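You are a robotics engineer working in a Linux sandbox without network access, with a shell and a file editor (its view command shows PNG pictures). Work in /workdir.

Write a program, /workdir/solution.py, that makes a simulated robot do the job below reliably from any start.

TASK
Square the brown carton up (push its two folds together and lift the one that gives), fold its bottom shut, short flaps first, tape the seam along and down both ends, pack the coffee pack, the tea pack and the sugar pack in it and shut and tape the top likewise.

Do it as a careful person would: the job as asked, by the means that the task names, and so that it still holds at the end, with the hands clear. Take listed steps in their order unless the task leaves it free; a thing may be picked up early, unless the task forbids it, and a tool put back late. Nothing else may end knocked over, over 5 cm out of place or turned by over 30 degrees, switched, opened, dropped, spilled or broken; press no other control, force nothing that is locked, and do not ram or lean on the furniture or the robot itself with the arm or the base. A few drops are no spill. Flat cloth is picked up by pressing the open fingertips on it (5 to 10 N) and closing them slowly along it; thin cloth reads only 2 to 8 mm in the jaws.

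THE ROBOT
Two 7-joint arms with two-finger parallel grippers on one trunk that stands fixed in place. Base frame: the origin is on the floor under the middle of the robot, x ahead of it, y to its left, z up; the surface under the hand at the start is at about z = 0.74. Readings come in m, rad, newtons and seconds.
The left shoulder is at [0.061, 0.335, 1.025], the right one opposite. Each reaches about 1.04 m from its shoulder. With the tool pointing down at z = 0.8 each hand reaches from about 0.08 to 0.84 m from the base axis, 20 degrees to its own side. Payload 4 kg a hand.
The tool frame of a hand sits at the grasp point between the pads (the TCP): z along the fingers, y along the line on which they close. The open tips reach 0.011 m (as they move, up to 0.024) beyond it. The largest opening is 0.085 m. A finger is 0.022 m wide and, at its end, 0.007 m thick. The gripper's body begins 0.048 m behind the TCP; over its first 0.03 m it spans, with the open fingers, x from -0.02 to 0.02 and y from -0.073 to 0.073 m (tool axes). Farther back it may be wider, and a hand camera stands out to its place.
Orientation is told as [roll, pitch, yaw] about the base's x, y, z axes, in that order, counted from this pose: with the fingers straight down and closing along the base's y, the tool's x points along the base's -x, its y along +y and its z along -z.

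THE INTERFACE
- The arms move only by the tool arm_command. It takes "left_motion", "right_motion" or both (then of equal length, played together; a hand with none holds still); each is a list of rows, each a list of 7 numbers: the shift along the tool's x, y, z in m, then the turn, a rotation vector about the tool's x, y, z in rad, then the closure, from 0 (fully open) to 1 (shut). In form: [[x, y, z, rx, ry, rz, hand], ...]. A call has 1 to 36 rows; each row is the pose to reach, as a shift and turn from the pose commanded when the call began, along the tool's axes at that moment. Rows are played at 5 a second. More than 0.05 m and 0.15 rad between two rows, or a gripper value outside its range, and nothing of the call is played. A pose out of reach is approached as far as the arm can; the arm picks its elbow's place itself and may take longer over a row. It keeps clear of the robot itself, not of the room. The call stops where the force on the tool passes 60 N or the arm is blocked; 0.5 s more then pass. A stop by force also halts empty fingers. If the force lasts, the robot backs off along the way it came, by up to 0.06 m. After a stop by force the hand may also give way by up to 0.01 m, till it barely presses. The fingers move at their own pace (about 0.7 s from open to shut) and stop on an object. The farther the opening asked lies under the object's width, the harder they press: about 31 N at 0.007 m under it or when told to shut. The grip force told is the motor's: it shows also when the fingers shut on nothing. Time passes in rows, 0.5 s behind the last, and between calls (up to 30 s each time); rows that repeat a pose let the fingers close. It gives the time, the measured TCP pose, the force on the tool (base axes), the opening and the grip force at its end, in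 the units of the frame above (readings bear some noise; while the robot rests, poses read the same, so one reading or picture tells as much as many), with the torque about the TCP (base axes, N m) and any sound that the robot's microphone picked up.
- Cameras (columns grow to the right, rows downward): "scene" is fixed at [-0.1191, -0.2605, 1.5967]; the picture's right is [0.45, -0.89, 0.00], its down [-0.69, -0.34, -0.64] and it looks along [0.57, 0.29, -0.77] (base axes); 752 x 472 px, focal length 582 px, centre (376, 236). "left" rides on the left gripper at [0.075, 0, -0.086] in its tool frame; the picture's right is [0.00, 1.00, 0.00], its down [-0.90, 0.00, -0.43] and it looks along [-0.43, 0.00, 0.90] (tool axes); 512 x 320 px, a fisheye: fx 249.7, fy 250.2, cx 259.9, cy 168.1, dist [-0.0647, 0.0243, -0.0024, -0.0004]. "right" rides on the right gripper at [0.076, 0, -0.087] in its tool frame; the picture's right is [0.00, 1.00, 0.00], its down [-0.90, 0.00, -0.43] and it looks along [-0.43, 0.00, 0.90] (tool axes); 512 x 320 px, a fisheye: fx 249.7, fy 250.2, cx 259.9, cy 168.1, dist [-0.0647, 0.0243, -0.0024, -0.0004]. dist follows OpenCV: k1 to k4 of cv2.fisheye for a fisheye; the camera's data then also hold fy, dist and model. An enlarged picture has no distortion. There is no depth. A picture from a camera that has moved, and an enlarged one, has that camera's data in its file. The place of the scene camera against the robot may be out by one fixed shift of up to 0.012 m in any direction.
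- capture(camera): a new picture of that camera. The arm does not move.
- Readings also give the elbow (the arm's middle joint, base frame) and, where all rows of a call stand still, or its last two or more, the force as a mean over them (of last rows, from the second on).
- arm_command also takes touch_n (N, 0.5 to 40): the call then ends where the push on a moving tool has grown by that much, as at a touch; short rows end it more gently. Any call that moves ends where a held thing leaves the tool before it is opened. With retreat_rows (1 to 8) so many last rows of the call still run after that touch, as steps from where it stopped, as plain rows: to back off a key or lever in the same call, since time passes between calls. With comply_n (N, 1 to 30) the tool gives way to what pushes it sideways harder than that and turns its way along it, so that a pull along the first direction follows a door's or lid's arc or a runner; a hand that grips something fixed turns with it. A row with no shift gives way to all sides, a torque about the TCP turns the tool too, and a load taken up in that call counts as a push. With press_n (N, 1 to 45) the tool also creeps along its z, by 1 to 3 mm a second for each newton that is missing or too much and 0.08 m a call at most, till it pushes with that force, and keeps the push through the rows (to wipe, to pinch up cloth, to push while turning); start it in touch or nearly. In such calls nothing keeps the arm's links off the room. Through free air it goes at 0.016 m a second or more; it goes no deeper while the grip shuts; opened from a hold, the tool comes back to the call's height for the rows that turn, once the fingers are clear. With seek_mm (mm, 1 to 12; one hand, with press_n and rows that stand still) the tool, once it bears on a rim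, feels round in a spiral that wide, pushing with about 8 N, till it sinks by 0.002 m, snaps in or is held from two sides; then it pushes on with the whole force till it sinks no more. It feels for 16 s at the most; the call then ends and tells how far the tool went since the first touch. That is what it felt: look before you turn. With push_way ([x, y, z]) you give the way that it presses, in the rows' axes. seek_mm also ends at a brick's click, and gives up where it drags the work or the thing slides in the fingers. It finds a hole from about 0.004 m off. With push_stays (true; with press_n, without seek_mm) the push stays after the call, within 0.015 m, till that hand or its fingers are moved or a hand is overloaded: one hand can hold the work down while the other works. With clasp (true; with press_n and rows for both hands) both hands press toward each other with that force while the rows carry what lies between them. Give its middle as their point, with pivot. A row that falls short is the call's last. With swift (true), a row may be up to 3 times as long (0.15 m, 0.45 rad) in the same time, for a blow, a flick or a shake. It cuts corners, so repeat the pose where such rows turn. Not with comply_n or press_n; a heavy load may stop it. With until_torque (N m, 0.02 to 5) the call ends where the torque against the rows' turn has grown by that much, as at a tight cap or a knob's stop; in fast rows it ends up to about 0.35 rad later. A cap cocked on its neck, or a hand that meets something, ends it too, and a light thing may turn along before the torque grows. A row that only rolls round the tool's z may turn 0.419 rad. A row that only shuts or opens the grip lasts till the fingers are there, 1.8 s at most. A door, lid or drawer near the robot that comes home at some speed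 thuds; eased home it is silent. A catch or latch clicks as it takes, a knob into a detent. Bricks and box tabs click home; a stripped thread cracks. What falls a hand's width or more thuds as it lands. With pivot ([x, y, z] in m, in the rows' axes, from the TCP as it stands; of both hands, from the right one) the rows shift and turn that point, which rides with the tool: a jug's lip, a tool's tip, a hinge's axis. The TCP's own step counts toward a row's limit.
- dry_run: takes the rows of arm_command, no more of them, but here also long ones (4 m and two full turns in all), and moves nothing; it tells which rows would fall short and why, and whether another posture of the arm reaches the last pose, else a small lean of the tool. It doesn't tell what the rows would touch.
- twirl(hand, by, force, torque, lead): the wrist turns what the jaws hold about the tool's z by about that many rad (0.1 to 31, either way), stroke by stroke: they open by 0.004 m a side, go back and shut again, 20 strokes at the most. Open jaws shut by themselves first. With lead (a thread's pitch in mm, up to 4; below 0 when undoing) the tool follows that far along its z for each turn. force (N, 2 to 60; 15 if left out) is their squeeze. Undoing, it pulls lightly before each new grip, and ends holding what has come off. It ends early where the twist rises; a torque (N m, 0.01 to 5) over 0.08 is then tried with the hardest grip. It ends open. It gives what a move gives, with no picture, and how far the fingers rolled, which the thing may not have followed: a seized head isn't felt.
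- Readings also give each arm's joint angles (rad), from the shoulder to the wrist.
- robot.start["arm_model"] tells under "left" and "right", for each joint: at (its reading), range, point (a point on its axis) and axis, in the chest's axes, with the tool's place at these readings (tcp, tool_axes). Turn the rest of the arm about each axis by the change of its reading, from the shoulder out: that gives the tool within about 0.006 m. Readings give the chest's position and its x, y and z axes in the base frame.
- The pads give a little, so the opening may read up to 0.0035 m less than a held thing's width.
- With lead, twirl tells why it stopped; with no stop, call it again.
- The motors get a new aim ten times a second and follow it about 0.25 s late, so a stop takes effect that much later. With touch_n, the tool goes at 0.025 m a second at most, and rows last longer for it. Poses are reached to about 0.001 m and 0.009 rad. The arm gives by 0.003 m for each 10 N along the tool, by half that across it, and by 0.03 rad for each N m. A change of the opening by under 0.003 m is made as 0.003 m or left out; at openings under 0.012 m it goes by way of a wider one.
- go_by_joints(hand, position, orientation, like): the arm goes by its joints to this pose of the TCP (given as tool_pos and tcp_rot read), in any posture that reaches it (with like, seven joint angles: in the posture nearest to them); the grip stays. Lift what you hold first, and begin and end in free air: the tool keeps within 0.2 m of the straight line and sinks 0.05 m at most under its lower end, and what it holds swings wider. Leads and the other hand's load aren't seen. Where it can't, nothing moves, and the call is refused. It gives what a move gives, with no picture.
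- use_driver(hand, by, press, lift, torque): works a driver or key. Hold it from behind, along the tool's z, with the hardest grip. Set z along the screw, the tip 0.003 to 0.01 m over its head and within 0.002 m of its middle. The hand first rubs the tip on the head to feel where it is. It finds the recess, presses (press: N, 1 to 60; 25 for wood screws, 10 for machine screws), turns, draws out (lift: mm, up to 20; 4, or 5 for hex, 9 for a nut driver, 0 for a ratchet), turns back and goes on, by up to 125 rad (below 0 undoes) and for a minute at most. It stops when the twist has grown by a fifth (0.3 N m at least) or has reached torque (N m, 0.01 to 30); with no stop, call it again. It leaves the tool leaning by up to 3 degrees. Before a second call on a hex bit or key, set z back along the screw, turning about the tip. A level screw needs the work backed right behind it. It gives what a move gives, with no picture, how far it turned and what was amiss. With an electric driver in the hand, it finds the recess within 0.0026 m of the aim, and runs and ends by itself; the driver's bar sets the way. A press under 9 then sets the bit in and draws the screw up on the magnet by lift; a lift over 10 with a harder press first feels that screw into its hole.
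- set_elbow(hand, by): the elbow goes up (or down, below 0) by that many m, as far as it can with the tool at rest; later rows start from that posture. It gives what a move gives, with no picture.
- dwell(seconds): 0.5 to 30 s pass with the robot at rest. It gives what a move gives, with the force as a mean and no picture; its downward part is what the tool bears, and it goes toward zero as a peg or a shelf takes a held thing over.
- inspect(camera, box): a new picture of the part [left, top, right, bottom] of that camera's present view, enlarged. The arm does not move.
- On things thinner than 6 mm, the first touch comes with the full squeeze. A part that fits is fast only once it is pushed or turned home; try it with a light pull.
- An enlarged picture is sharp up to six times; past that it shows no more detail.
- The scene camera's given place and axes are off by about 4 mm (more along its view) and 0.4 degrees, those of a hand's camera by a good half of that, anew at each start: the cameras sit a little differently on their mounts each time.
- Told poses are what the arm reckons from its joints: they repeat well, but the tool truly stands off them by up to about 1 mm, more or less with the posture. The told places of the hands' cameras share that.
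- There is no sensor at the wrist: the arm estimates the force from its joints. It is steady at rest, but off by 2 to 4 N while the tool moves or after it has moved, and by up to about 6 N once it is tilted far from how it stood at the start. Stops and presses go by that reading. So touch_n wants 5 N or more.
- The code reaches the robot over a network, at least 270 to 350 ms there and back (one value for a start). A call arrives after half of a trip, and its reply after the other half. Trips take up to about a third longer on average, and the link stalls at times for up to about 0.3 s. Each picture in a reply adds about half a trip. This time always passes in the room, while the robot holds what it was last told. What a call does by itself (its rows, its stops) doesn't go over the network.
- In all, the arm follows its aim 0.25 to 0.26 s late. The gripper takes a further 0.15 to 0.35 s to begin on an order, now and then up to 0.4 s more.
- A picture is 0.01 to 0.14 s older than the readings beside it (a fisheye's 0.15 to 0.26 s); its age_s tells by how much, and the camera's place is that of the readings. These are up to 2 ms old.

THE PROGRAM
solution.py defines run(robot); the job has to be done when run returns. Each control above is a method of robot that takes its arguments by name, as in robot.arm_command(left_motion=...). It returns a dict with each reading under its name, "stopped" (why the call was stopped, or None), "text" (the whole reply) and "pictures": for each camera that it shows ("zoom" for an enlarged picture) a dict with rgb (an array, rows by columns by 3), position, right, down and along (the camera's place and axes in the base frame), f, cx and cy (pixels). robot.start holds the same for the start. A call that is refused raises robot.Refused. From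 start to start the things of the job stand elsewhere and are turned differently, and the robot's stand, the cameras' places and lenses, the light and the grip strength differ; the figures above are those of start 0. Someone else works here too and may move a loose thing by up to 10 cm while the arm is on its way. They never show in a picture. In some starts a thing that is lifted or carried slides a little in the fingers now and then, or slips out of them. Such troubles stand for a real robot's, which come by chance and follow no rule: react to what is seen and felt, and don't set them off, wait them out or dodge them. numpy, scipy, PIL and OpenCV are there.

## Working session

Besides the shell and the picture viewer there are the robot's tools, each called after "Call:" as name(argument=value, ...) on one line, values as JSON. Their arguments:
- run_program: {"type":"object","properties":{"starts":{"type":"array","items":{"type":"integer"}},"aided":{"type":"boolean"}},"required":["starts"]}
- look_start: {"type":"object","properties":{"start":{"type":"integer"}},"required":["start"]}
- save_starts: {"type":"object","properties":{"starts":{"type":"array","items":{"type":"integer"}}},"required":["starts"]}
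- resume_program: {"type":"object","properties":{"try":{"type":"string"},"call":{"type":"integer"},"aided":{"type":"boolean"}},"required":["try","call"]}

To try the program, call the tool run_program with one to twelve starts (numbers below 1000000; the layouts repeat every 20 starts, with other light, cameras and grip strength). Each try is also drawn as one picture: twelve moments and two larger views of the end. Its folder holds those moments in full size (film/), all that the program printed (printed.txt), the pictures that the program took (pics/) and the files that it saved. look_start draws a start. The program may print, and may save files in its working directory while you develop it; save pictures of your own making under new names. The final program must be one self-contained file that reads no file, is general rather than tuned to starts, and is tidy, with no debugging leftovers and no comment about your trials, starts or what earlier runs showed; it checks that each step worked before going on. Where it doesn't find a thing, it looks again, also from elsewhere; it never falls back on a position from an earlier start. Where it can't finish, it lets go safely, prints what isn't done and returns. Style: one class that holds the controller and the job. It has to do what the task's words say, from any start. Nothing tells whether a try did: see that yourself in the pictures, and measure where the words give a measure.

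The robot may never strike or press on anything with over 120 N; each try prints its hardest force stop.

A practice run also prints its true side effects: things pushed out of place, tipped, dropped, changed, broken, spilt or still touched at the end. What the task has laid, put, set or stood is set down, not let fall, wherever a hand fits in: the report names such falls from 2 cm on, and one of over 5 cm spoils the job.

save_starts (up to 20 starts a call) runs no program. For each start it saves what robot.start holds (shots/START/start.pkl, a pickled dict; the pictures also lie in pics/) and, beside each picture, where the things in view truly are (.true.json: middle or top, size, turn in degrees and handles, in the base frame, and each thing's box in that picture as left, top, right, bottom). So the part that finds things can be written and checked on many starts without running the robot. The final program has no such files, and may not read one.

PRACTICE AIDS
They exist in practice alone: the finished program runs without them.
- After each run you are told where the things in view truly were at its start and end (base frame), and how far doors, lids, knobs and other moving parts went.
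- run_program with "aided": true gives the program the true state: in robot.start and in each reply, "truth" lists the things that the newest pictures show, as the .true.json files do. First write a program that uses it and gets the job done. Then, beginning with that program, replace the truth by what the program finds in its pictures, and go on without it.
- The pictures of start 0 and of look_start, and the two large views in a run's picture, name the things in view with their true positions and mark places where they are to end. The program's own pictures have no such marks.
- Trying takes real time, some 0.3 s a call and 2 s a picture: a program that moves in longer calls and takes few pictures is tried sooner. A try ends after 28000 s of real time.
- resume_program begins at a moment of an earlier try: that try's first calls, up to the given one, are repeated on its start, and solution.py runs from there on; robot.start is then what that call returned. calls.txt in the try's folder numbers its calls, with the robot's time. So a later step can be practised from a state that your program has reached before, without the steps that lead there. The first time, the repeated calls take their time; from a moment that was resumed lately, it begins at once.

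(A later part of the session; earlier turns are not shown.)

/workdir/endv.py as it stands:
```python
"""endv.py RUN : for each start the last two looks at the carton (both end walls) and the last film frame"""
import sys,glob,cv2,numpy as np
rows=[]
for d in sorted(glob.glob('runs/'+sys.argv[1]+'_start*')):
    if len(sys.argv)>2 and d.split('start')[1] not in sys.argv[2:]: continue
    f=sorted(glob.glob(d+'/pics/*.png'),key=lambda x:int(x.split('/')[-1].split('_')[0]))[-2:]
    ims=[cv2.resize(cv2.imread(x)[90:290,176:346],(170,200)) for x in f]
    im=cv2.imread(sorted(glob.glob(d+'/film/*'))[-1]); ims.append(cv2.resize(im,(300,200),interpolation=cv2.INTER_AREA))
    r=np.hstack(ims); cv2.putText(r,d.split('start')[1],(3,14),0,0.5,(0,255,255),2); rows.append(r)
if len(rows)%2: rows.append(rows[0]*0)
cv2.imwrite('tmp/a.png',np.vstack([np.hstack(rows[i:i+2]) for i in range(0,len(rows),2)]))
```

View /workdir/tmp/a.png

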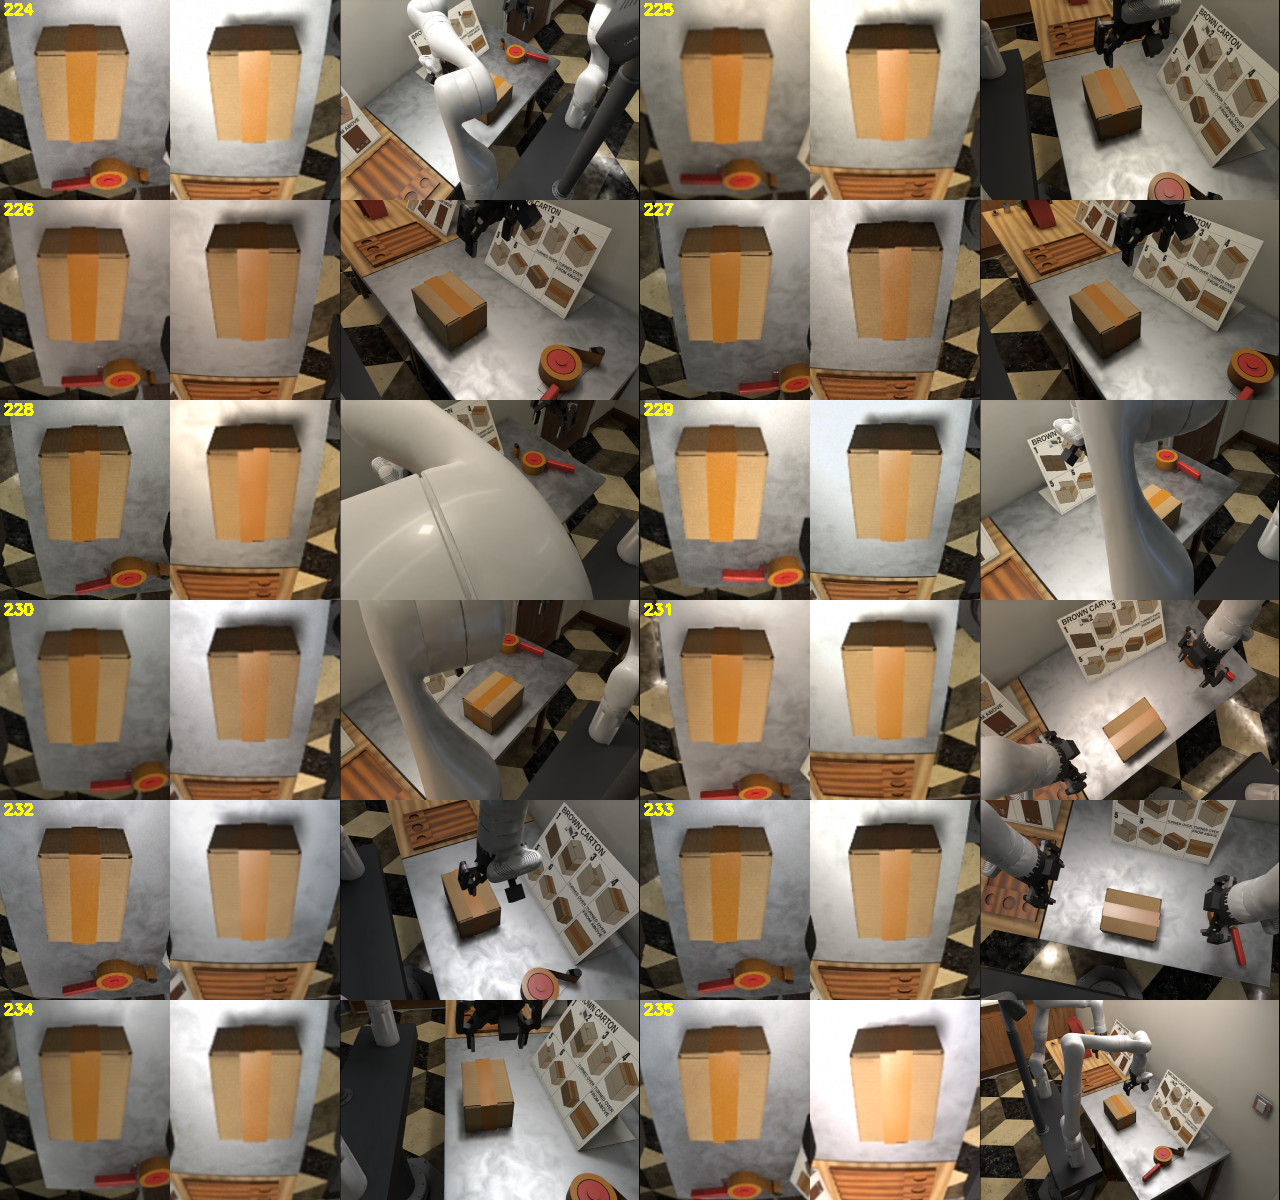

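```bash
cd /workdir && ls runs/084_start226 && for s in 226 228 234; do echo == $s; cat runs/084_start$s/printed.txt; done
```

```text
calls.txt
film
film.png
pics
printed.txt
solution.py
== 226
Done: find the things
The tea slipped out of the hand; looking for it.
Done: make room for the carton
Done: square the carton up
Done: fold the bottom shut
Done: tape the bottom
Done: turn the carton upright
The sugar slipped out of the hand; looking for it.
The sugar slipped out of the hand; looking for it.
Done: pack the coffee, the tea and the sugar
Done: fold the top shut
The hands look for the tape gun, because the tape gun is not at its place.
Done: tape the top
== 228
Done: find the things
The sugar slipped out of the hand; looking for it.
Done: make room for the carton
Done: square the carton up
Done: fold the bottom shut
Done: tape the bottom
Done: turn the carton upright
Done: pack the coffee, the tea and the sugar
Done: fold the top shut
Done: tape the top
== 234
Done: find the things
Done: make room for the carton
Done: square the carton up
Done: fold the bottom shut
The hands look for the tape gun, because the right hand lost what it held.
Done: tape the bottom
Done: turn the carton upright
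Done: pack the coffee, the tea and the sugar
Done: fold the top shut
Done: tape the top
```

Call:
run_program(starts=[236,237,238,239,240,241,242,243])

```text
start 236: the program ran to its end; ended at 1703 s after 603 calls; force stops 0; side effects: none; picture: runs/085_start236/film.png
truly, at the start (base frame, m): brown carton middle [0.49, -0.103, 0.742], turned -100.0 degrees; coffee pack middle [0.34, 0.184, 0.76], turned 42.0 degrees; brown carton inside top [0.446, -0.096, 0.813], turned -100.0 degrees; tea pack middle [0.445, 0.08, 0.759], turned 96.0 degrees; sugar pack middle [0.553, 0.088, 0.756], turned -145.0 degrees; brown carton back wall middle [0.466, -0.241, 0.751], turned to 178.0 degrees (shut 90.0, open 0.0); brown carton back top flap middle [0.551, -0.256, 0.751], turned to 0.0 degrees (shut 90.0, open 0.0); brown carton back bottom flap middle [0.381, -0.227, 0.751], turned to 0.0 degrees (shut 90.0, open 0.0); red tape gun middle [0.447, -0.454, 0.769], turned 20.0 degrees; brown carton front top flap middle [0.575, -0.118, 0.742], turned to 0.0 degrees (shut 90.0, open 0.0); brown carton left wall middle [0.495, -0.074, 0.748], turned to 2.0 degrees (shut 90.0, open 0.0); brown carton front bottom flap middle [0.405, -0.089, 0.742], turned to 0.0 degrees (shut 90.0, open 0.0); brown carton left top flap middle [0.576, -0.088, 0.748], turned to 0.0 degrees (shut 90.0, open 0.0); brown carton left bottom flap middle [0.414, -0.06, 0.748], turned to 0.0 degrees (shut 90.0, open 0.0); carton leaflet middle [0.763, -0.14, 0.873], turned -91.0 degrees; serving board middle [0.48, 0.465, 0.748], turned -90.0 degrees
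truly, at the end (base frame, m): brown carton middle [0.521, -0.083, 0.792], turned -90.0 degrees; brown carton right top flap middle [0.449, -0.149, 0.839], turned to 89.9 degrees (shut 90.0, open 0.0); brown carton left top flap middle [0.45, -0.017, 0.839], turned to 89.9 degrees (shut 90.0, open 0.0); brown carton right wall middle [0.448, -0.185, 0.792], turned to 89.9 degrees (shut 90.0, open 0.0); brown carton left wall middle [0.45, 0.019, 0.792], turned to 89.9 degrees (shut 90.0, open 0.0); brown carton front top flap middle [0.485, -0.083, 0.843], turned to 90.2 degrees (shut 90.0, open 0.0); brown carton back top flap middle [0.413, -0.082, 0.843], turned to 90.2 degrees (shut 90.0, open 0.0); red tape gun middle [0.451, -0.454, 0.769], turned 19.0 degrees; brown carton back wall middle [0.377, -0.082, 0.792], turned to 90.1 degrees (shut 90.0, open 0.0); carton leaflet middle [0.763, -0.14, 0.873], turned -91.0 degrees
truly, parts that move: brown carton back wall turns from 90 (shut) to 0 (open) degrees: 178 at the start, 45 to 178 on the way, 90.1 at the end; brown carton back top flap turns from 90 (shut) to 0 (open) degrees: 0 at the start, -0.3 to 91.4 on the way, 90.2 at the end; brown carton back bottom flap turns from 90 (shut) to 0 (open) degrees: 0 at the start, 0 to 90.4 on the way, 90 at the end; brown carton front top flap turns from 90 (shut) to 0 (open) degrees: 0 at the start, -0.8 to 90.3 on the way, 90.2 at the end; brown carton left wall turns from 90 (shut) to 0 (open) degrees: 2 at the start, 2 to 135 on the way, 89.9 at the end; brown carton front bottom flap turns from 90 (shut) to 0 (open) degrees: 0 at the start, 0 to 90.3 on the way, 90 at the end; brown carton left top flap turns from 90 (shut) to 0 (open) degrees: 0 at the start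, 0 to 105.3 on the way, 89.9 at the end; brown carton left bottom flap turns from 90 (shut) to 0 (open) degrees: 0 at the start, 0 to 148.2 on the way, 89.7 at the end
Done: find the things
Done: make room for the carton
Done: square the carton up
Done: fold the bottom shut
Done: tape the bottom
Done: turn the carton upright
Done: pack the coffee, the tea and the sugar
Done: fold the top shut
Done: tape the top

start 237: the program ran to its end; ended at 1748 s after 629 calls; force stops 0; side effects: none; picture: runs/085_start237/film.png
truly, at the start (base frame, m): brown carton middle [0.54, -0.069, 0.742], turned -91.0 degrees; coffee pack middle [0.39, 0.178, 0.76], turned 109.0 degrees; brown carton inside top [0.496, -0.068, 0.813], turned -91.0 degrees; tea pack middle [0.508, 0.192, 0.759], turned -45.0 degrees; sugar pack middle [0.732, 0.132, 0.756], turned 21.0 degrees; brown carton back wall middle [0.538, -0.209, 0.751], turned to 178.0 degrees (shut 90.0, open 0.0); brown carton back bottom flap middle [0.451, -0.208, 0.751], turned to 0.0 degrees (shut 90.0, open 0.0); brown carton right wall middle [0.537, -0.239, 0.744], turned to 2.0 degrees (shut 90.0, open 0.0); brown carton right bottom flap middle [0.455, -0.238, 0.744], turned to -0.0 degrees (shut 90.0, open 0.0); brown carton back top flap middle [0.624, -0.211, 0.751], turned to 0.0 degrees (shut 90.0, open 0.0); brown carton right top flap middle [0.62, -0.241, 0.744], turned to -0.0 degrees (shut 90.0, open 0.0); serving board middle [0.53, 0.415, 0.748], turned -90.0 degrees; brown carton front bottom flap middle [0.454, -0.068, 0.742], turned to 0.0 degrees (shut 90.0, open 0.0); brown carton left wall middle [0.541, -0.039, 0.748], turned to 2.0 degrees (shut 90.0, open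 0.0); red tape gun middle [0.536, -0.398, 0.769], turned -16.0 degrees; brown carton left bottom flap middle [0.458, -0.038, 0.748], turned to 0.0 degrees (shut 90.0, open 0.0)
truly, at the end (base frame, m): brown carton middle [0.522, -0.053, 0.792], turned -90.0 degrees; brown carton right top flap middle [0.45, -0.119, 0.839], turned to 89.8 degrees (shut 90.0, open 0.0); brown carton left top flap middle [0.45, 0.013, 0.839], turned to 89.8 degrees (shut 90.0, open 0.0); brown carton right wall middle [0.449, -0.155, 0.792], turned to 89.9 degrees (shut 90.0, open 0.0); brown carton left wall middle [0.45, 0.049, 0.792], turned to 89.9 degrees (shut 90.0, open 0.0); brown carton front top flap middle [0.486, -0.053, 0.843], turned to 90.1 degrees (shut 90.0, open 0.0); brown carton back top flap middle [0.414, -0.053, 0.843], turned to 90.1 degrees (shut 90.0, open 0.0); brown carton back wall middle [0.378, -0.052, 0.792], turned to 90.1 degrees (shut 90.0, open 0.0); red tape gun middle [0.538, -0.402, 0.769], turned -16.0 degrees; serving board middle [0.53, 0.415, 0.748], turned -90.0 degrees
truly, parts that move: brown carton back wall turns from 90 (shut) to 0 (open) degrees: 178 at the start, 45 to 178 on the way, 90.1 at the end; brown carton back bottom flap turns from 90 (shut) to 0 (open) degrees: 0 at the start, 0 to 90.3 on the way, 90 at the end; brown carton right wall turns from 90 (shut) to 0 (open) degrees: 2 at the start, 2 to 135 on the way, 89.9 at the end; brown carton right bottom flap turns from 90 (shut) to 0 (open) degrees: -0 at the start, -0 to 148.5 on the way, 89.7 at the end; brown carton back top flap turns from 90 (shut) to 0 (open) degrees: 0 at the start, -0.6 to 91.4 on the way, 90.1 at the end; brown carton right top flap turns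 from 90 (shut) to 0 (open) degrees: -0 at the start, -0 to 106.1 on the way, 89.8 at the end; brown carton front bottom flap turns from 90 (shut) to 0 (open) degrees: 0 at the start, 0 to 90.3 on the way, 90 at the end; brown carton left wall turns from 90 (shut) to 0 (open) degrees: 2 at the start, 2 to 135 on the way, 89.9 at the end
Done: find the things
Done: make room for the carton
Done: square the carton up
Done: fold the bottom shut
Done: tape the bottom
Done: turn the carton upright
Done: pack the coffee, the tea and the sugar
Done: fold the top shut
The hands look for the tape gun, because the tape gun is not at its place.
Done: tape the top

start 238: the program ran to its end; ended at 1535 s after 533 calls; force stops 0; side effects: none; picture: runs/085_start238/film.png
truly, at the start (base frame, m): brown carton middle [0.442, -0.145, 0.742], turned -87.0 degrees; coffee pack middle [0.277, 0.098, 0.76], turned 50.0 degrees; brown carton inside top [0.398, -0.147, 0.813], turned -87.0 degrees; tea pack middle [0.392, 0.074, 0.759], turned 136.0 degrees; sugar pack middle [0.576, 0.069, 0.756], turned 178.0 degrees; brown carton back wall middle [0.449, -0.284, 0.751], turned to 178.0 degrees (shut 90.0, open 0.0); brown carton back top flap middle [0.535, -0.28, 0.751], turned to 0.0 degrees (shut 90.0, open 0.0); carton leaflet middle [0.701, -0.279, 0.873], turned -91.0 degrees; brown carton back bottom flap middle [0.363, -0.289, 0.751], turned to 0.0 degrees (shut 90.0, open 0.0); brown carton front top flap middle [0.529, -0.14, 0.742], turned to 0.0 degrees (shut 90.0, open 0.0); brown carton left wall middle [0.441, -0.115, 0.748], turned to 2.0 degrees (shut 90.0, open 0.0); brown carton left top flap middle [0.523, -0.111, 0.748],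 turned to 0.0 degrees (shut 90.0, open 0.0); brown carton front bottom flap middle [0.356, -0.149, 0.742], turned to 0.0 degrees (shut 90.0, open 0.0); brown carton left bottom flap middle [0.358, -0.119, 0.748], turned to 0.0 degrees (shut 90.0, open 0.0); serving board middle [0.43, 0.365, 0.748], turned -90.0 degrees; red tape gun middle [0.423, -0.515, 0.769], turned -9.0 degrees
truly, at the end (base frame, m): brown carton middle [0.466, -0.161, 0.792], turned -90.0 degrees; brown carton right top flap middle [0.393, -0.229, 0.839], turned to 89.8 degrees (shut 90.0, open 0.0); brown carton left top flap middle [0.395, -0.097, 0.839], turned to 89.8 degrees (shut 90.0, open 0.0); brown carton right wall middle [0.394, -0.265, 0.792], turned to 88.5 degrees (shut 90.0, open 0.0); brown carton left wall middle [0.394, -0.061, 0.792], turned to 88.5 degrees (shut 90.0, open 0.0); brown carton back top flap middle [0.358, -0.165, 0.843], turned to 90.1 degrees (shut 90.0, open 0.0); brown carton front top flap middle [0.43, -0.161, 0.843], turned to 90.2 degrees (shut 90.0, open 0.0); red tape gun middle [0.423, -0.515, 0.769], turned -9.0 degrees; brown carton back wall middle [0.322, -0.165, 0.792], turned to 91.5 degrees (shut 90.0, open 0.0); carton leaflet middle [0.701, -0.279, 0.873], turned -91.0 degrees
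truly, parts that move: brown carton back wall turns from 90 (shut) to 0 (open) degrees: 178 at the start, 45 to 178 on the way, 91.5 at the end; brown carton back top flap turns from 90 (shut) to 0 (open) degrees: 0 at the start, -0.3 to 91 on the way, 90.1 at the end; brown carton back bottom flap turns from 90 (shut) to 0 (open) degrees: 0 at the start, 0 to 90.3 on the way, 90 at the end; brown carton front top flap turns from 90 (shut) to 0 (open) degrees: 0 at the start, -0.3 to 90.3 on the way, 90.2 at the end; brown carton left wall turns from 90 (shut) to 0 (open) degrees: 2 at the start, 2 to 135 on the way, 88.5 at the end; brown carton left top flap turns from 90 (shut) to 0 (open) degrees: 0 at the start, 0 to 105.1 on the way, 89.8 at the end; brown carton front bottom flap turns from 90 (shut) to 0 (open) degrees: 0 at the start, 0 to 90.3 on the way, 90 at the end; brown carton left bottom flap turns from 90 (shut) to 0 (open) degrees: 0 at the start, 0 to 148.2 on the way, 89.7 at the end
Done: find the things
Done: make room for the carton
Done: square the carton up
Done: fold the bottom shut
Done: tape the bottom
Done: turn the carton upright
Done: pack the coffee, the tea and the sugar
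Done: fold the top shut
Done: tape the top

start 239: the program ran to its end; ended at 1963 s after 686 calls; force stops 0; side effects: none; picture: runs/085_start239/film.png
truly, at the start (base frame, m): brown carton middle [0.458, -0.003, 0.742], turned -81.0 degrees; coffee pack middle [0.4, 0.173, 0.76], turned 105.0 degrees; brown carton inside top [0.414, -0.01, 0.813], turned -81.0 degrees; tea pack middle [0.643, 0.198, 0.759], turned -14.0 degrees; sugar pack middle [0.666, -0.033, 0.756], turned -90.0 degrees; brown carton back bottom flap middle [0.395, -0.154, 0.751], turned to 0.0 degrees (shut 90.0, open 0.0); brown carton back wall middle [0.48, -0.141, 0.751], turned to 178.0 degrees (shut 90.0, open 0.0); serving board middle [0.53, 0.465, 0.748], turned -90.0 degrees; brown carton back top flap middle [0.566, -0.127, 0.751], turned to 0.0 degrees (shut 90.0, open 0.0); brown carton front bottom flap middle [0.373, -0.016, 0.742], turned to 0.0 degrees (shut 90.0, open 0.0); brown carton left bottom flap middle [0.372, 0.014, 0.748], turned to 0.0 degrees (shut 90.0, open 0.0); brown carton left wall middle [0.453, 0.027, 0.748], turned to 2.0 degrees (shut 90.0, open 0.0); brown carton front top flap middle [0.543, 0.011, 0.742], turned to 0.0 degrees (shut 90.0, open 0.0); brown carton left top flap middle [0.535, 0.04, 0.748], turned to 0.0 degrees (shut 90.0, open 0.0); red tape gun middle [0.551, -0.363, 0.769], turned 5.0 degrees
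truly, at the end (base frame, m): brown carton middle [0.522, -0.003, 0.792], turned -90.0 degrees; brown carton right top flap middle [0.449, -0.069, 0.839], turned to 89.9 degrees (shut 90.0, open 0.0); brown carton left top flap middle [0.45, 0.063, 0.839], turned to 89.9 degrees (shut 90.0, open 0.0); brown carton right wall middle [0.449, -0.105, 0.792], turned to 89.7 degrees (shut 90.0, open 0.0); brown carton left wall middle [0.45, 0.099, 0.792], turned to 89.7 degrees (shut 90.0, open 0.0); brown carton back top flap middle [0.414, -0.003, 0.843], turned to 90.2 degrees (shut 90.0, open 0.0); brown carton front top flap middle [0.486, -0.003, 0.843], turned to 90.2 degrees (shut 90.0, open 0.0); brown carton back wall middle [0.378, -0.003, 0.792], turned to 90.3 degrees (shut 90.0, open 0.0); red tape gun middle [0.555, -0.367, 0.769], turned 4.0 degrees; serving board middle [0.53, 0.465, 0.748], turned -90.0 degrees
truly, parts that move: brown carton back bottom flap turns from 90 (shut) to 0 (open) degrees: 0 at the start, 0 to 90.3 on the way, 90 at the end; brown carton back wall turns from 90 (shut) to 0 (open) degrees: 178 at the start, 45 to 178 on the way, 90.3 at the end; brown carton back top flap turns from 90 (shut) to 0 (open) degrees: 0 at the start, -0.4 to 91.4 on the way, 90.2 at the end; brown carton front bottom flap turns from 90 (shut) to 0 (open) degrees: 0 at the start, 0 to 90.3 on the way, 90 at the end; brown carton left bottom flap turns from 90 (shut) to 0 (open) degrees: 0 at the start, 0 to 148.6 on the way, 89.7 at the end; brown carton left wall turns from 90 (shut) to 0 (open) degrees: 2 at the start, 2 to 135 on the way, 89.7 at the end; brown carton front top flap turns from 90 (shut) to 0 (open) degrees: 0 at the start,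 -0.6 to 90.3 on the way, 90.2 at the end; brown carton left top flap turns from 90 (shut) to 0 (open) degrees: 0 at the start, 0 to 105.3 on the way, 89.9 at the end
Done: find the things
Done: make room for the carton
Done: square the carton up
Done: fold the bottom shut
The hands look for the tape gun, because the right hand lost what it held.
The hands look for the tape gun, because the tape gun is not at its place.
Done: tape the bottom
Done: turn the carton upright
Done: pack the coffee, the tea and the sugar
Done: fold the top shut
Done: tape the top

start 240: the program ran to its end; ended at 1599 s after 570 calls; force stops 0; side effects: none; picture: runs/085_start240/film.png
truly, at the start (base frame, m): brown carton middle [0.347, 0.003, 0.742], turned -96.0 degrees; coffee pack middle [0.525, 0.168, 0.76], turned -167.0 degrees; brown carton inside top [0.303, 0.008, 0.813], turned -96.0 degrees; tea pack middle [0.363, 0.199, 0.759], turned -129.0 degrees; sugar pack middle [0.533, 0.272, 0.756], turned 118.0 degrees; serving board middle [0.43, 0.515, 0.748], turned -90.0 degrees; brown carton back top flap middle [0.417, -0.146, 0.751], turned to 0.0 degrees (shut 90.0, open 0.0); brown carton right top flap middle [0.41, -0.175, 0.744], turned to -0.0 degrees (shut 90.0, open 0.0); brown carton back wall middle [0.331, -0.136, 0.751], turned to 178.0 degrees (shut 90.0, open 0.0); brown carton front top flap middle [0.433, -0.007, 0.742], turned to 0.0 degrees (shut 90.0, open 0.0); brown carton right wall middle [0.328, -0.166, 0.744], turned to 2.0 degrees (shut 90.0, open 0.0); brown carton left top flap middle [0.432, 0.024, 0.748], turned to 0.0 degrees (shut 90.0, open 0.0); carton leaflet middle [0.706, -0.094, 0.873], turned -94.0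 degrees; brown carton left wall middle [0.35, 0.033, 0.748], turned to 2.0 degrees (shut 90.0, open 0.0); brown carton back bottom flap middle [0.245, -0.126, 0.751], turned to 0.0 degrees (shut 90.0, open 0.0); red tape gun middle [0.405, -0.36, 0.769], turned 6.0 degrees
truly, at the end (base frame, m): brown carton middle [0.478, 0.005, 0.792], turned -90.0 degrees; brown carton right top flap middle [0.405, -0.062, 0.839], turned to 89.9 degrees (shut 90.0, open 0.0); brown carton left top flap middle [0.407, 0.07, 0.839], turned to 89.9 degrees (shut 90.0, open 0.0); brown carton right wall middle [0.405, -0.098, 0.792], turned to 88.6 degrees (shut 90.0, open 0.0); brown carton left wall middle [0.406, 0.106, 0.792], turned to 88.6 degrees (shut 90.0, open 0.0); brown carton back top flap middle [0.37, 0.003, 0.843], turned to 90.2 degrees (shut 90.0, open 0.0); brown carton front top flap middle [0.442, 0.005, 0.843], turned to 90.2 degrees (shut 90.0, open 0.0); red tape gun middle [0.405, -0.363, 0.769], turned 5.0 degrees; brown carton back wall middle [0.334, 0.003, 0.792], turned to 91.4 degrees (shut 90.0, open 0.0); carton leaflet middle [0.706, -0.094, 0.873], turned -94.0 degrees
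truly, parts that move: brown carton back top flap turns from 90 (shut) to 0 (open) degrees: 0 at the start, -0.1 to 91.1 on the way, 90.2 at the end; brown carton right top flap turns from 90 (shut) to 0 (open) degrees: -0 at the start, -0 to 106.5 on the way, 89.9 at the end; brown carton back wall turns from 90 (shut) to 0 (open) degrees: 178 at the start, 45 to 178 on the way, 91.4 at the end; brown carton front top flap turns from 90 (shut) to 0 (open) degrees: 0 at the start, -1 to 90.3 on the way, 90.2 at the end; brown carton right wall turns from 90 (shut) to 0 (open) degrees: 2 at the start, 2 to 135 on the way, 88.6 at the end; brown carton left top flap turns from 90 (shut) to 0 (open) degrees: 0 at the start, 0 to 105.3 on the way, 89.9 at the end; brown carton left wall turns from 90 (shut) to 0 (open) degrees: 2 at the start, 2 to 135 on the way, 88.6 at the end; brown carton back bottom flap turns from 90 (shut) to 0 (open) degrees: 0 at the start, 0 to 90.3 on the way, 90 at the end
Done: find the things
Done: make room for the carton
Done: square the carton up
Done: fold the bottom shut
Done: tape the bottom
Done: turn the carton upright
Done: pack the coffee, the tea and the sugar
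Done: fold the top shut
Done: tape the top

start 241: the program ran to its end; ended at 1646 s after 575 calls; force stops 0; side effects: none; picture: runs/085_start241/film.png
truly, at the start (base frame, m): brown carton middle [0.387, -0.133, 0.742], turned -69.0 degrees; coffee pack middle [0.378, 0.068, 0.76], turned 88.0 degrees; brown carton inside top [0.346, -0.15, 0.813], turned -69.0 degrees; tea pack middle [0.363, 0.184, 0.759], turned -127.0 degrees; sugar pack middle [0.497, 0.082, 0.756], turned 101.0 degrees; red tape gun middle [0.53, -0.482, 0.769], turned 3.0 degrees; brown carton back top flap middle [0.518, -0.232, 0.751], turned to 0.0 degrees (shut 90.0, open 0.0); brown carton back wall middle [0.438, -0.264, 0.751], turned to 178.0 degrees (shut 90.0, open 0.0); brown carton back bottom flap middle [0.358, -0.295, 0.751], turned to 0.0 degrees (shut 90.0, open 0.0); brown carton front top flap middle [0.468, -0.102, 0.742], turned to 0.0 degrees (shut 90.0, open 0.0); carton leaflet middle [0.745, -0.109, 0.873], turned -98.0 degrees; brown carton left top flap middle [0.453, -0.075, 0.748], turned to 0.0 degrees (shut 90.0, open 0.0); brown carton left wall middle [0.376, -0.105, 0.748], turned to 2.0 degrees (shut 90.0, open 0.0); brown carton front bottom flap middle [0.307, -0.165, 0.742], turned to 0.0 degrees (shut 90.0, open 0.0); brown carton left bottom flap middle [0.299, -0.135, 0.748], turned to 0.0 degrees (shut 90.0, open 0.0); serving board middle [0.48, 0.415, 0.748], turned -90.0 degrees
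truly, at the end (base frame, m): brown carton middle [0.491, -0.12, 0.792], turned -90.0 degrees; brown carton right top flap middle [0.419, -0.186, 0.839], turned to 89.9 degrees (shut 90.0, open 0.0); brown carton left top flap middle [0.419, -0.054, 0.839], turned to 89.9 degrees (shut 90.0, open 0.0); brown carton right wall middle [0.419, -0.222, 0.792], turned to 89.7 degrees (shut 90.0, open 0.0); brown carton left wall middle [0.419, -0.018, 0.792], turned to 89.7 degrees (shut 90.0, open 0.0); brown carton back top flap middle [0.383, -0.121, 0.843], turned to 90.1 degrees (shut 90.0, open 0.0); brown carton front top flap middle [0.455, -0.12, 0.843], turned to 90.2 degrees (shut 90.0, open 0.0); brown carton back wall middle [0.347, -0.121, 0.792], turned to 90.3 degrees (shut 90.0, open 0.0); red tape gun middle [0.535, -0.485, 0.769], turned 3.0 degrees
truly, parts that move: brown carton back top flap turns from 90 (shut) to 0 (open) degrees: 0 at the start, -0.6 to 91.4 on the way, 90.1 at the end; brown carton back wall turns from 90 (shut) to 0 (open) degrees: 178 at the start, 45 to 178 on the way, 90.3 at the end; brown carton back bottom flap turns from 90 (shut) to 0 (open) degrees: 0 at the start, 0 to 90.3 on the way, 90 at the end; brown carton front top flap turns from 90 (shut) to 0 (open) degrees: 0 at the start, -3.8 to 90.3 on the way, 90.2 at the end; brown carton left top flap turns from 90 (shut) to 0 (open) degrees: 0 at the start, -0.1 to 105.2 on the way, 89.9 at the end; brown carton left wall turns from 90 (shut) to 0 (open) degrees: 2 at the start, 2 to 135 on the way, 89.7 at the end; brown carton front bottom flap turns from 90 (shut) to 0 (open) degrees: 0 at the start, 0 to 90.3 on the way, 90 at the end; brown carton left bottom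 flap turns from 90 (shut) to 0 (open) degrees: 0 at the start, 0 to 149.9 on the way, 89.7 at the end
Done: find the things
Done: make room for the carton
Done: square the carton up
Done: fold the bottom shut
Done: tape the bottom
Done: turn the carton upright
Done: pack the coffee, the tea and the sugar
Done: fold the top shut
Done: tape the top

start 242: the program ran to its end; ended at 1595 s after 544 calls; force stops 0; side effects: none; picture: runs/085_start242/film.png
truly, at the start (base frame, m): brown carton middle [0.597, -0.014, 0.742], turned -86.0 degrees; coffee pack middle [0.437, 0.176, 0.76], turned 91.0 degrees; brown carton inside top [0.552, -0.017, 0.813], turned -86.0 degrees; tea pack middle [0.697, 0.23, 0.759], turned -75.0 degrees; sugar pack middle [0.563, 0.228, 0.756], turned -180.0 degrees; brown carton back bottom flap middle [0.52, -0.16, 0.751], turned to 0.0 degrees (shut 90.0, open 0.0); brown carton right bottom flap middle [0.526, -0.19, 0.744], turned to -0.0 degrees (shut 90.0, open 0.0); brown carton left bottom flap middle [0.513, 0.01, 0.748], turned to 0.0 degrees (shut 90.0, open 0.0); brown carton left wall middle [0.595, 0.016, 0.748], turned to 2.0 degrees (shut 90.0, open 0.0); brown carton back wall middle [0.607, -0.154, 0.751], turned to 178.0 degrees (shut 90.0, open 0.0); brown carton front bottom flap middle [0.511, -0.02, 0.742], turned to 0.0 degrees (shut 90.0, open 0.0); red tape gun middle [0.537, -0.336, 0.769], turned 3.0 degrees; serving board middle [0.58, 0.515, 0.748], turned -90.0 degrees; brown carton left top flap middle [0.677, 0.021, 0.748], turned to 0.0 degrees (shut 90.0, open 0.0); brown carton back top flap middle [0.693, -0.148, 0.751], turned to 0.0 degrees (shut 90.0, open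 0.0); brown carton front top flap middle [0.683, -0.008, 0.742], turned to 0.0 degrees (shut 90.0, open 0.0)
truly, at the end (base frame, m): brown carton middle [0.557, 0.028, 0.792], turned -90.0 degrees; brown carton left top flap middle [0.484, 0.096, 0.839], turned to 89.9 degrees (shut 90.0, open 0.0); brown carton right top flap middle [0.486, -0.037, 0.839], turned to 89.9 degrees (shut 90.0, open 0.0); brown carton left wall middle [0.485, 0.131, 0.792], turned to 91.0 degrees (shut 90.0, open 0.0); brown carton back top flap middle [0.449, 0.031, 0.843], turned to 90.2 degrees (shut 90.0, open 0.0); brown carton right wall middle [0.485, -0.072, 0.792], turned to 91.0 degrees (shut 90.0, open 0.0); brown carton front top flap middle [0.521, 0.028, 0.843], turned to 90.2 degrees (shut 90.0, open 0.0); brown carton back wall middle [0.413, 0.031, 0.792], turned to 89.0 degrees (shut 90.0, open 0.0); red tape gun middle [0.538, -0.34, 0.769], turned 4.0 degrees; carton leaflet middle [0.834, -0.115, 0.873], turned -86.0 degrees
truly, parts that move: brown carton back bottom flap turns from 90 (shut) to 0 (open) degrees: 0 at the start, 0 to 90.3 on the way, 90 at the end; brown carton right bottom flap turns from 90 (shut) to 0 (open) degrees: -0 at the start, -0 to 147.6 on the way, 89.7 at the end; brown carton left bottom flap turns from 90 (shut) to 0 (open) degrees: 0 at the start, 0 to 149.2 on the way, 89.7 at the end; brown carton left wall turns from 90 (shut) to 0 (open) degrees: 2 at the start, 2 to 134.9 on the way, 91 at the end; brown carton back wall turns from 90 (shut) to 0 (open) degrees: 178 at the start, 45.1 to 178 on the way, 89 at the end; brown carton front bottom flap turns from 90 (shut) to 0 (open) degrees: 0 at the start, 0 to 90.3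 on the way, 90 at the end; brown carton left top flap turns from 90 (shut) to 0 (open) degrees: 0 at the start, 0 to 105.4 on the way, 89.9 at the end; brown carton back top flap turns from 90 (shut) to 0 (open) degrees: 0 at the start, -0.7 to 90.3 on the way, 90.2 at the end
Done: find the things
Done: make room for the carton
Done: square the carton up
Done: fold the bottom shut
Done: tape the bottom
Done: turn the carton upright
Done: pack the coffee, the tea and the sugar
Done: fold the top shut
Done: tape the top

start 243: the program ran to its end; ended at 1646 s after 566 calls; force stops 0; side effects: none; picture: runs/085_start243/film.png
truly, at the start (base frame, m): brown carton middle [0.479, -0.249, 0.742], turned -82.0 degrees; coffee pack middle [0.444, 0.13, 0.76], turned -164.0 degrees; brown carton inside top [0.434, -0.256, 0.813], turned -82.0 degrees; tea pack middle [0.608, -0.086, 0.759], turned 145.0 degrees; sugar pack middle [0.475, -0.058, 0.756], turned 156.0 degrees; red tape gun middle [0.521, -0.583, 0.769], turned 1.0 degrees; brown carton back wall middle [0.499, -0.388, 0.751], turned to 178.0 degrees (shut 90.0, open 0.0); brown carton back bottom flap middle [0.413, -0.4, 0.751], turned to 0.0 degrees (shut 90.0, open 0.0); brown carton back top flap middle [0.584, -0.375, 0.751], turned to 0.0 degrees (shut 90.0, open 0.0); serving board middle [0.53, 0.365, 0.748], turned -90.0 degrees; brown carton left top flap middle [0.556, -0.208, 0.748], turned to 0.0 degrees (shut 90.0, open 0.0); brown carton left wall middle [0.474, -0.219, 0.748], turned to 2.0 degrees (shut 90.0, open 0.0); brown carton front bottom flap middle [0.393, -0.261, 0.742], turned to 0.0 degrees (shut 90.0, open 0.0); brown carton front top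 flap middle [0.564, -0.237, 0.742], turned to 0.0 degrees (shut 90.0, open 0.0); brown carton left bottom flap middle [0.393, -0.231, 0.748], turned to 0.0 degrees (shut 90.0, open 0.0)
truly, at the end (base frame, m): brown carton middle [0.521, -0.151, 0.792], turned -90.0 degrees; brown carton right top flap middle [0.449, -0.216, 0.839], turned to 89.7 degrees (shut 90.0, open 0.0); brown carton left top flap middle [0.449, -0.084, 0.839], turned to 89.7 degrees (shut 90.0, open 0.0); brown carton right wall middle [0.448, -0.252, 0.792], turned to 90.1 degrees (shut 90.0, open 0.0); brown carton front top flap middle [0.485, -0.151, 0.843], turned to 90.0 degrees (shut 90.0, open 0.0); brown carton back top flap middle [0.413, -0.15, 0.843], turned to 89.9 degrees (shut 90.0, open 0.0); brown carton left wall middle [0.449, -0.048, 0.792], turned to 90.1 degrees (shut 90.0, open 0.0); brown carton back wall middle [0.377, -0.15, 0.792], turned to 89.9 degrees (shut 90.0, open 0.0); red tape gun middle [0.528, -0.587, 0.769], turned 2.0 degrees
truly, parts that move: brown carton back wall turns from 90 (shut) to 0 (open) degrees: 178 at the start, 45 to 178 on the way, 89.9 at the end; brown carton back bottom flap turns from 90 (shut) to 0 (open) degrees: 0 at the start, 0 to 90.3 on the way, 90 at the end; brown carton back top flap turns from 90 (shut) to 0 (open) degrees: 0 at the start, -0.2 to 91.3 on the way, 89.9 at the end; brown carton left top flap turns from 90 (shut) to 0 (open) degrees: 0 at the start, 0 to 105 on the way, 89.7 at the end; brown carton left wall turns from 90 (shut) to 0 (open) degrees: 2 at the start, 2 to 135 on the way, 90.1 at the end; brown carton front bottom flap turns from 90 (shut) to 0 (open) degrees: 0 at the start, 0 to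 90.3 on the way, 90 at the end; brown carton front top flap turns from 90 (shut) to 0 (open) degrees: 0 at the start, -1.2 to 90.3 on the way, 90 at the end; brown carton left bottom flap turns from 90 (shut) to 0 (open) degrees: 0 at the start, 0 to 148.6 on the way, 89.7 at the end
Done: find the things
Done: make room for the carton
Done: square the carton up
Done: fold the bottom shut
Done: tape the bottom
Done: turn the carton upright
Done: pack the coffee, the tea and the sugar
Done: fold the top shut
Done: tape the top
```

```bash
cd /workdir && python3 endv.py 085 && ls runs/085_start236/pics | head -100 | tr '\n' ' ' && cat v.py
```

```text
000_left.json 000_left.png 000_right.json 000_right.png 000_scene.json 000_scene.png 007_left.json 007_left.png 008_right.json 008_right.png 013_left.json 013_left.png 014_right.json 014_right.png 019_left.json 019_left.png 020_right.json 020_right.png 025_left.json 025_left.png 026_right.json 026_right.png 031_left.json 031_left.png 032_right.json 032_right.png 037_left.json 037_left.png 038_right.json 038_right.png 045_left.json 045_left.png 057_left.json 057_left.png 063_left.json 063_left.png 075_left.json 075_left.png 081_left.json 081_left.png 082_right.json 082_right.png 102_left.json 102_left.png 103_right.json 103_right.png 139_left.json 139_left.png 140_right.json 140_right.png 161_left.json 161_left.png 162_right.json 162_right.png 166_left.json 166_left.png 167_right.json 167_right.png 182_left.json 182_left.png 183_right.json 183_right.png 189_left.json 189_left.png 190_right.json 190_right.png 206_left.json 206_left.png 207_right.json 207_right.png 220_left.json 220_left.png 221_right.json 221_right.png 224_right.json 224_right.png 230_right.json 230_right.png 234_right.json 234_right.png 235_right.json 235_right.png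 237_right.json 237_right.png 243_right.json 243_right.png 249_left.json 249_left.png 250_right.json 250_right.png 253_right.json 253_right.png 260_right.json 260_right.png 263_right.json 263_right.png 266_right.json 266_right.png 277_right.json 277_right.png import sys,glob
from lib import *
d=sorted(glob.glob('runs/*'))[-1] if sys.argv[1]=='.' else glob.glob('runs/'+sys.argv[1]+'*')[0]
f=[x for x in sorted(glob.glob(d+'/pics/*.png')) if not x.split('/')[-1].startswith('000')]
a=sys.argv[2:]+[None]*4
if a[0] and a[0]!='all': f=[x for x in f if any(k in x.split('/')[-1] for k in a[0].split(','))]
if a[3]: f=eval('f['+a[3]+']') if ':' in a[3] else [f[int(i)] for i in a[3].split(',')]
print([x.split('/')[-1] for x in f])
montage(f,int(a[1] or 3),'tmp/a.png',float(a[2] or 1))
```

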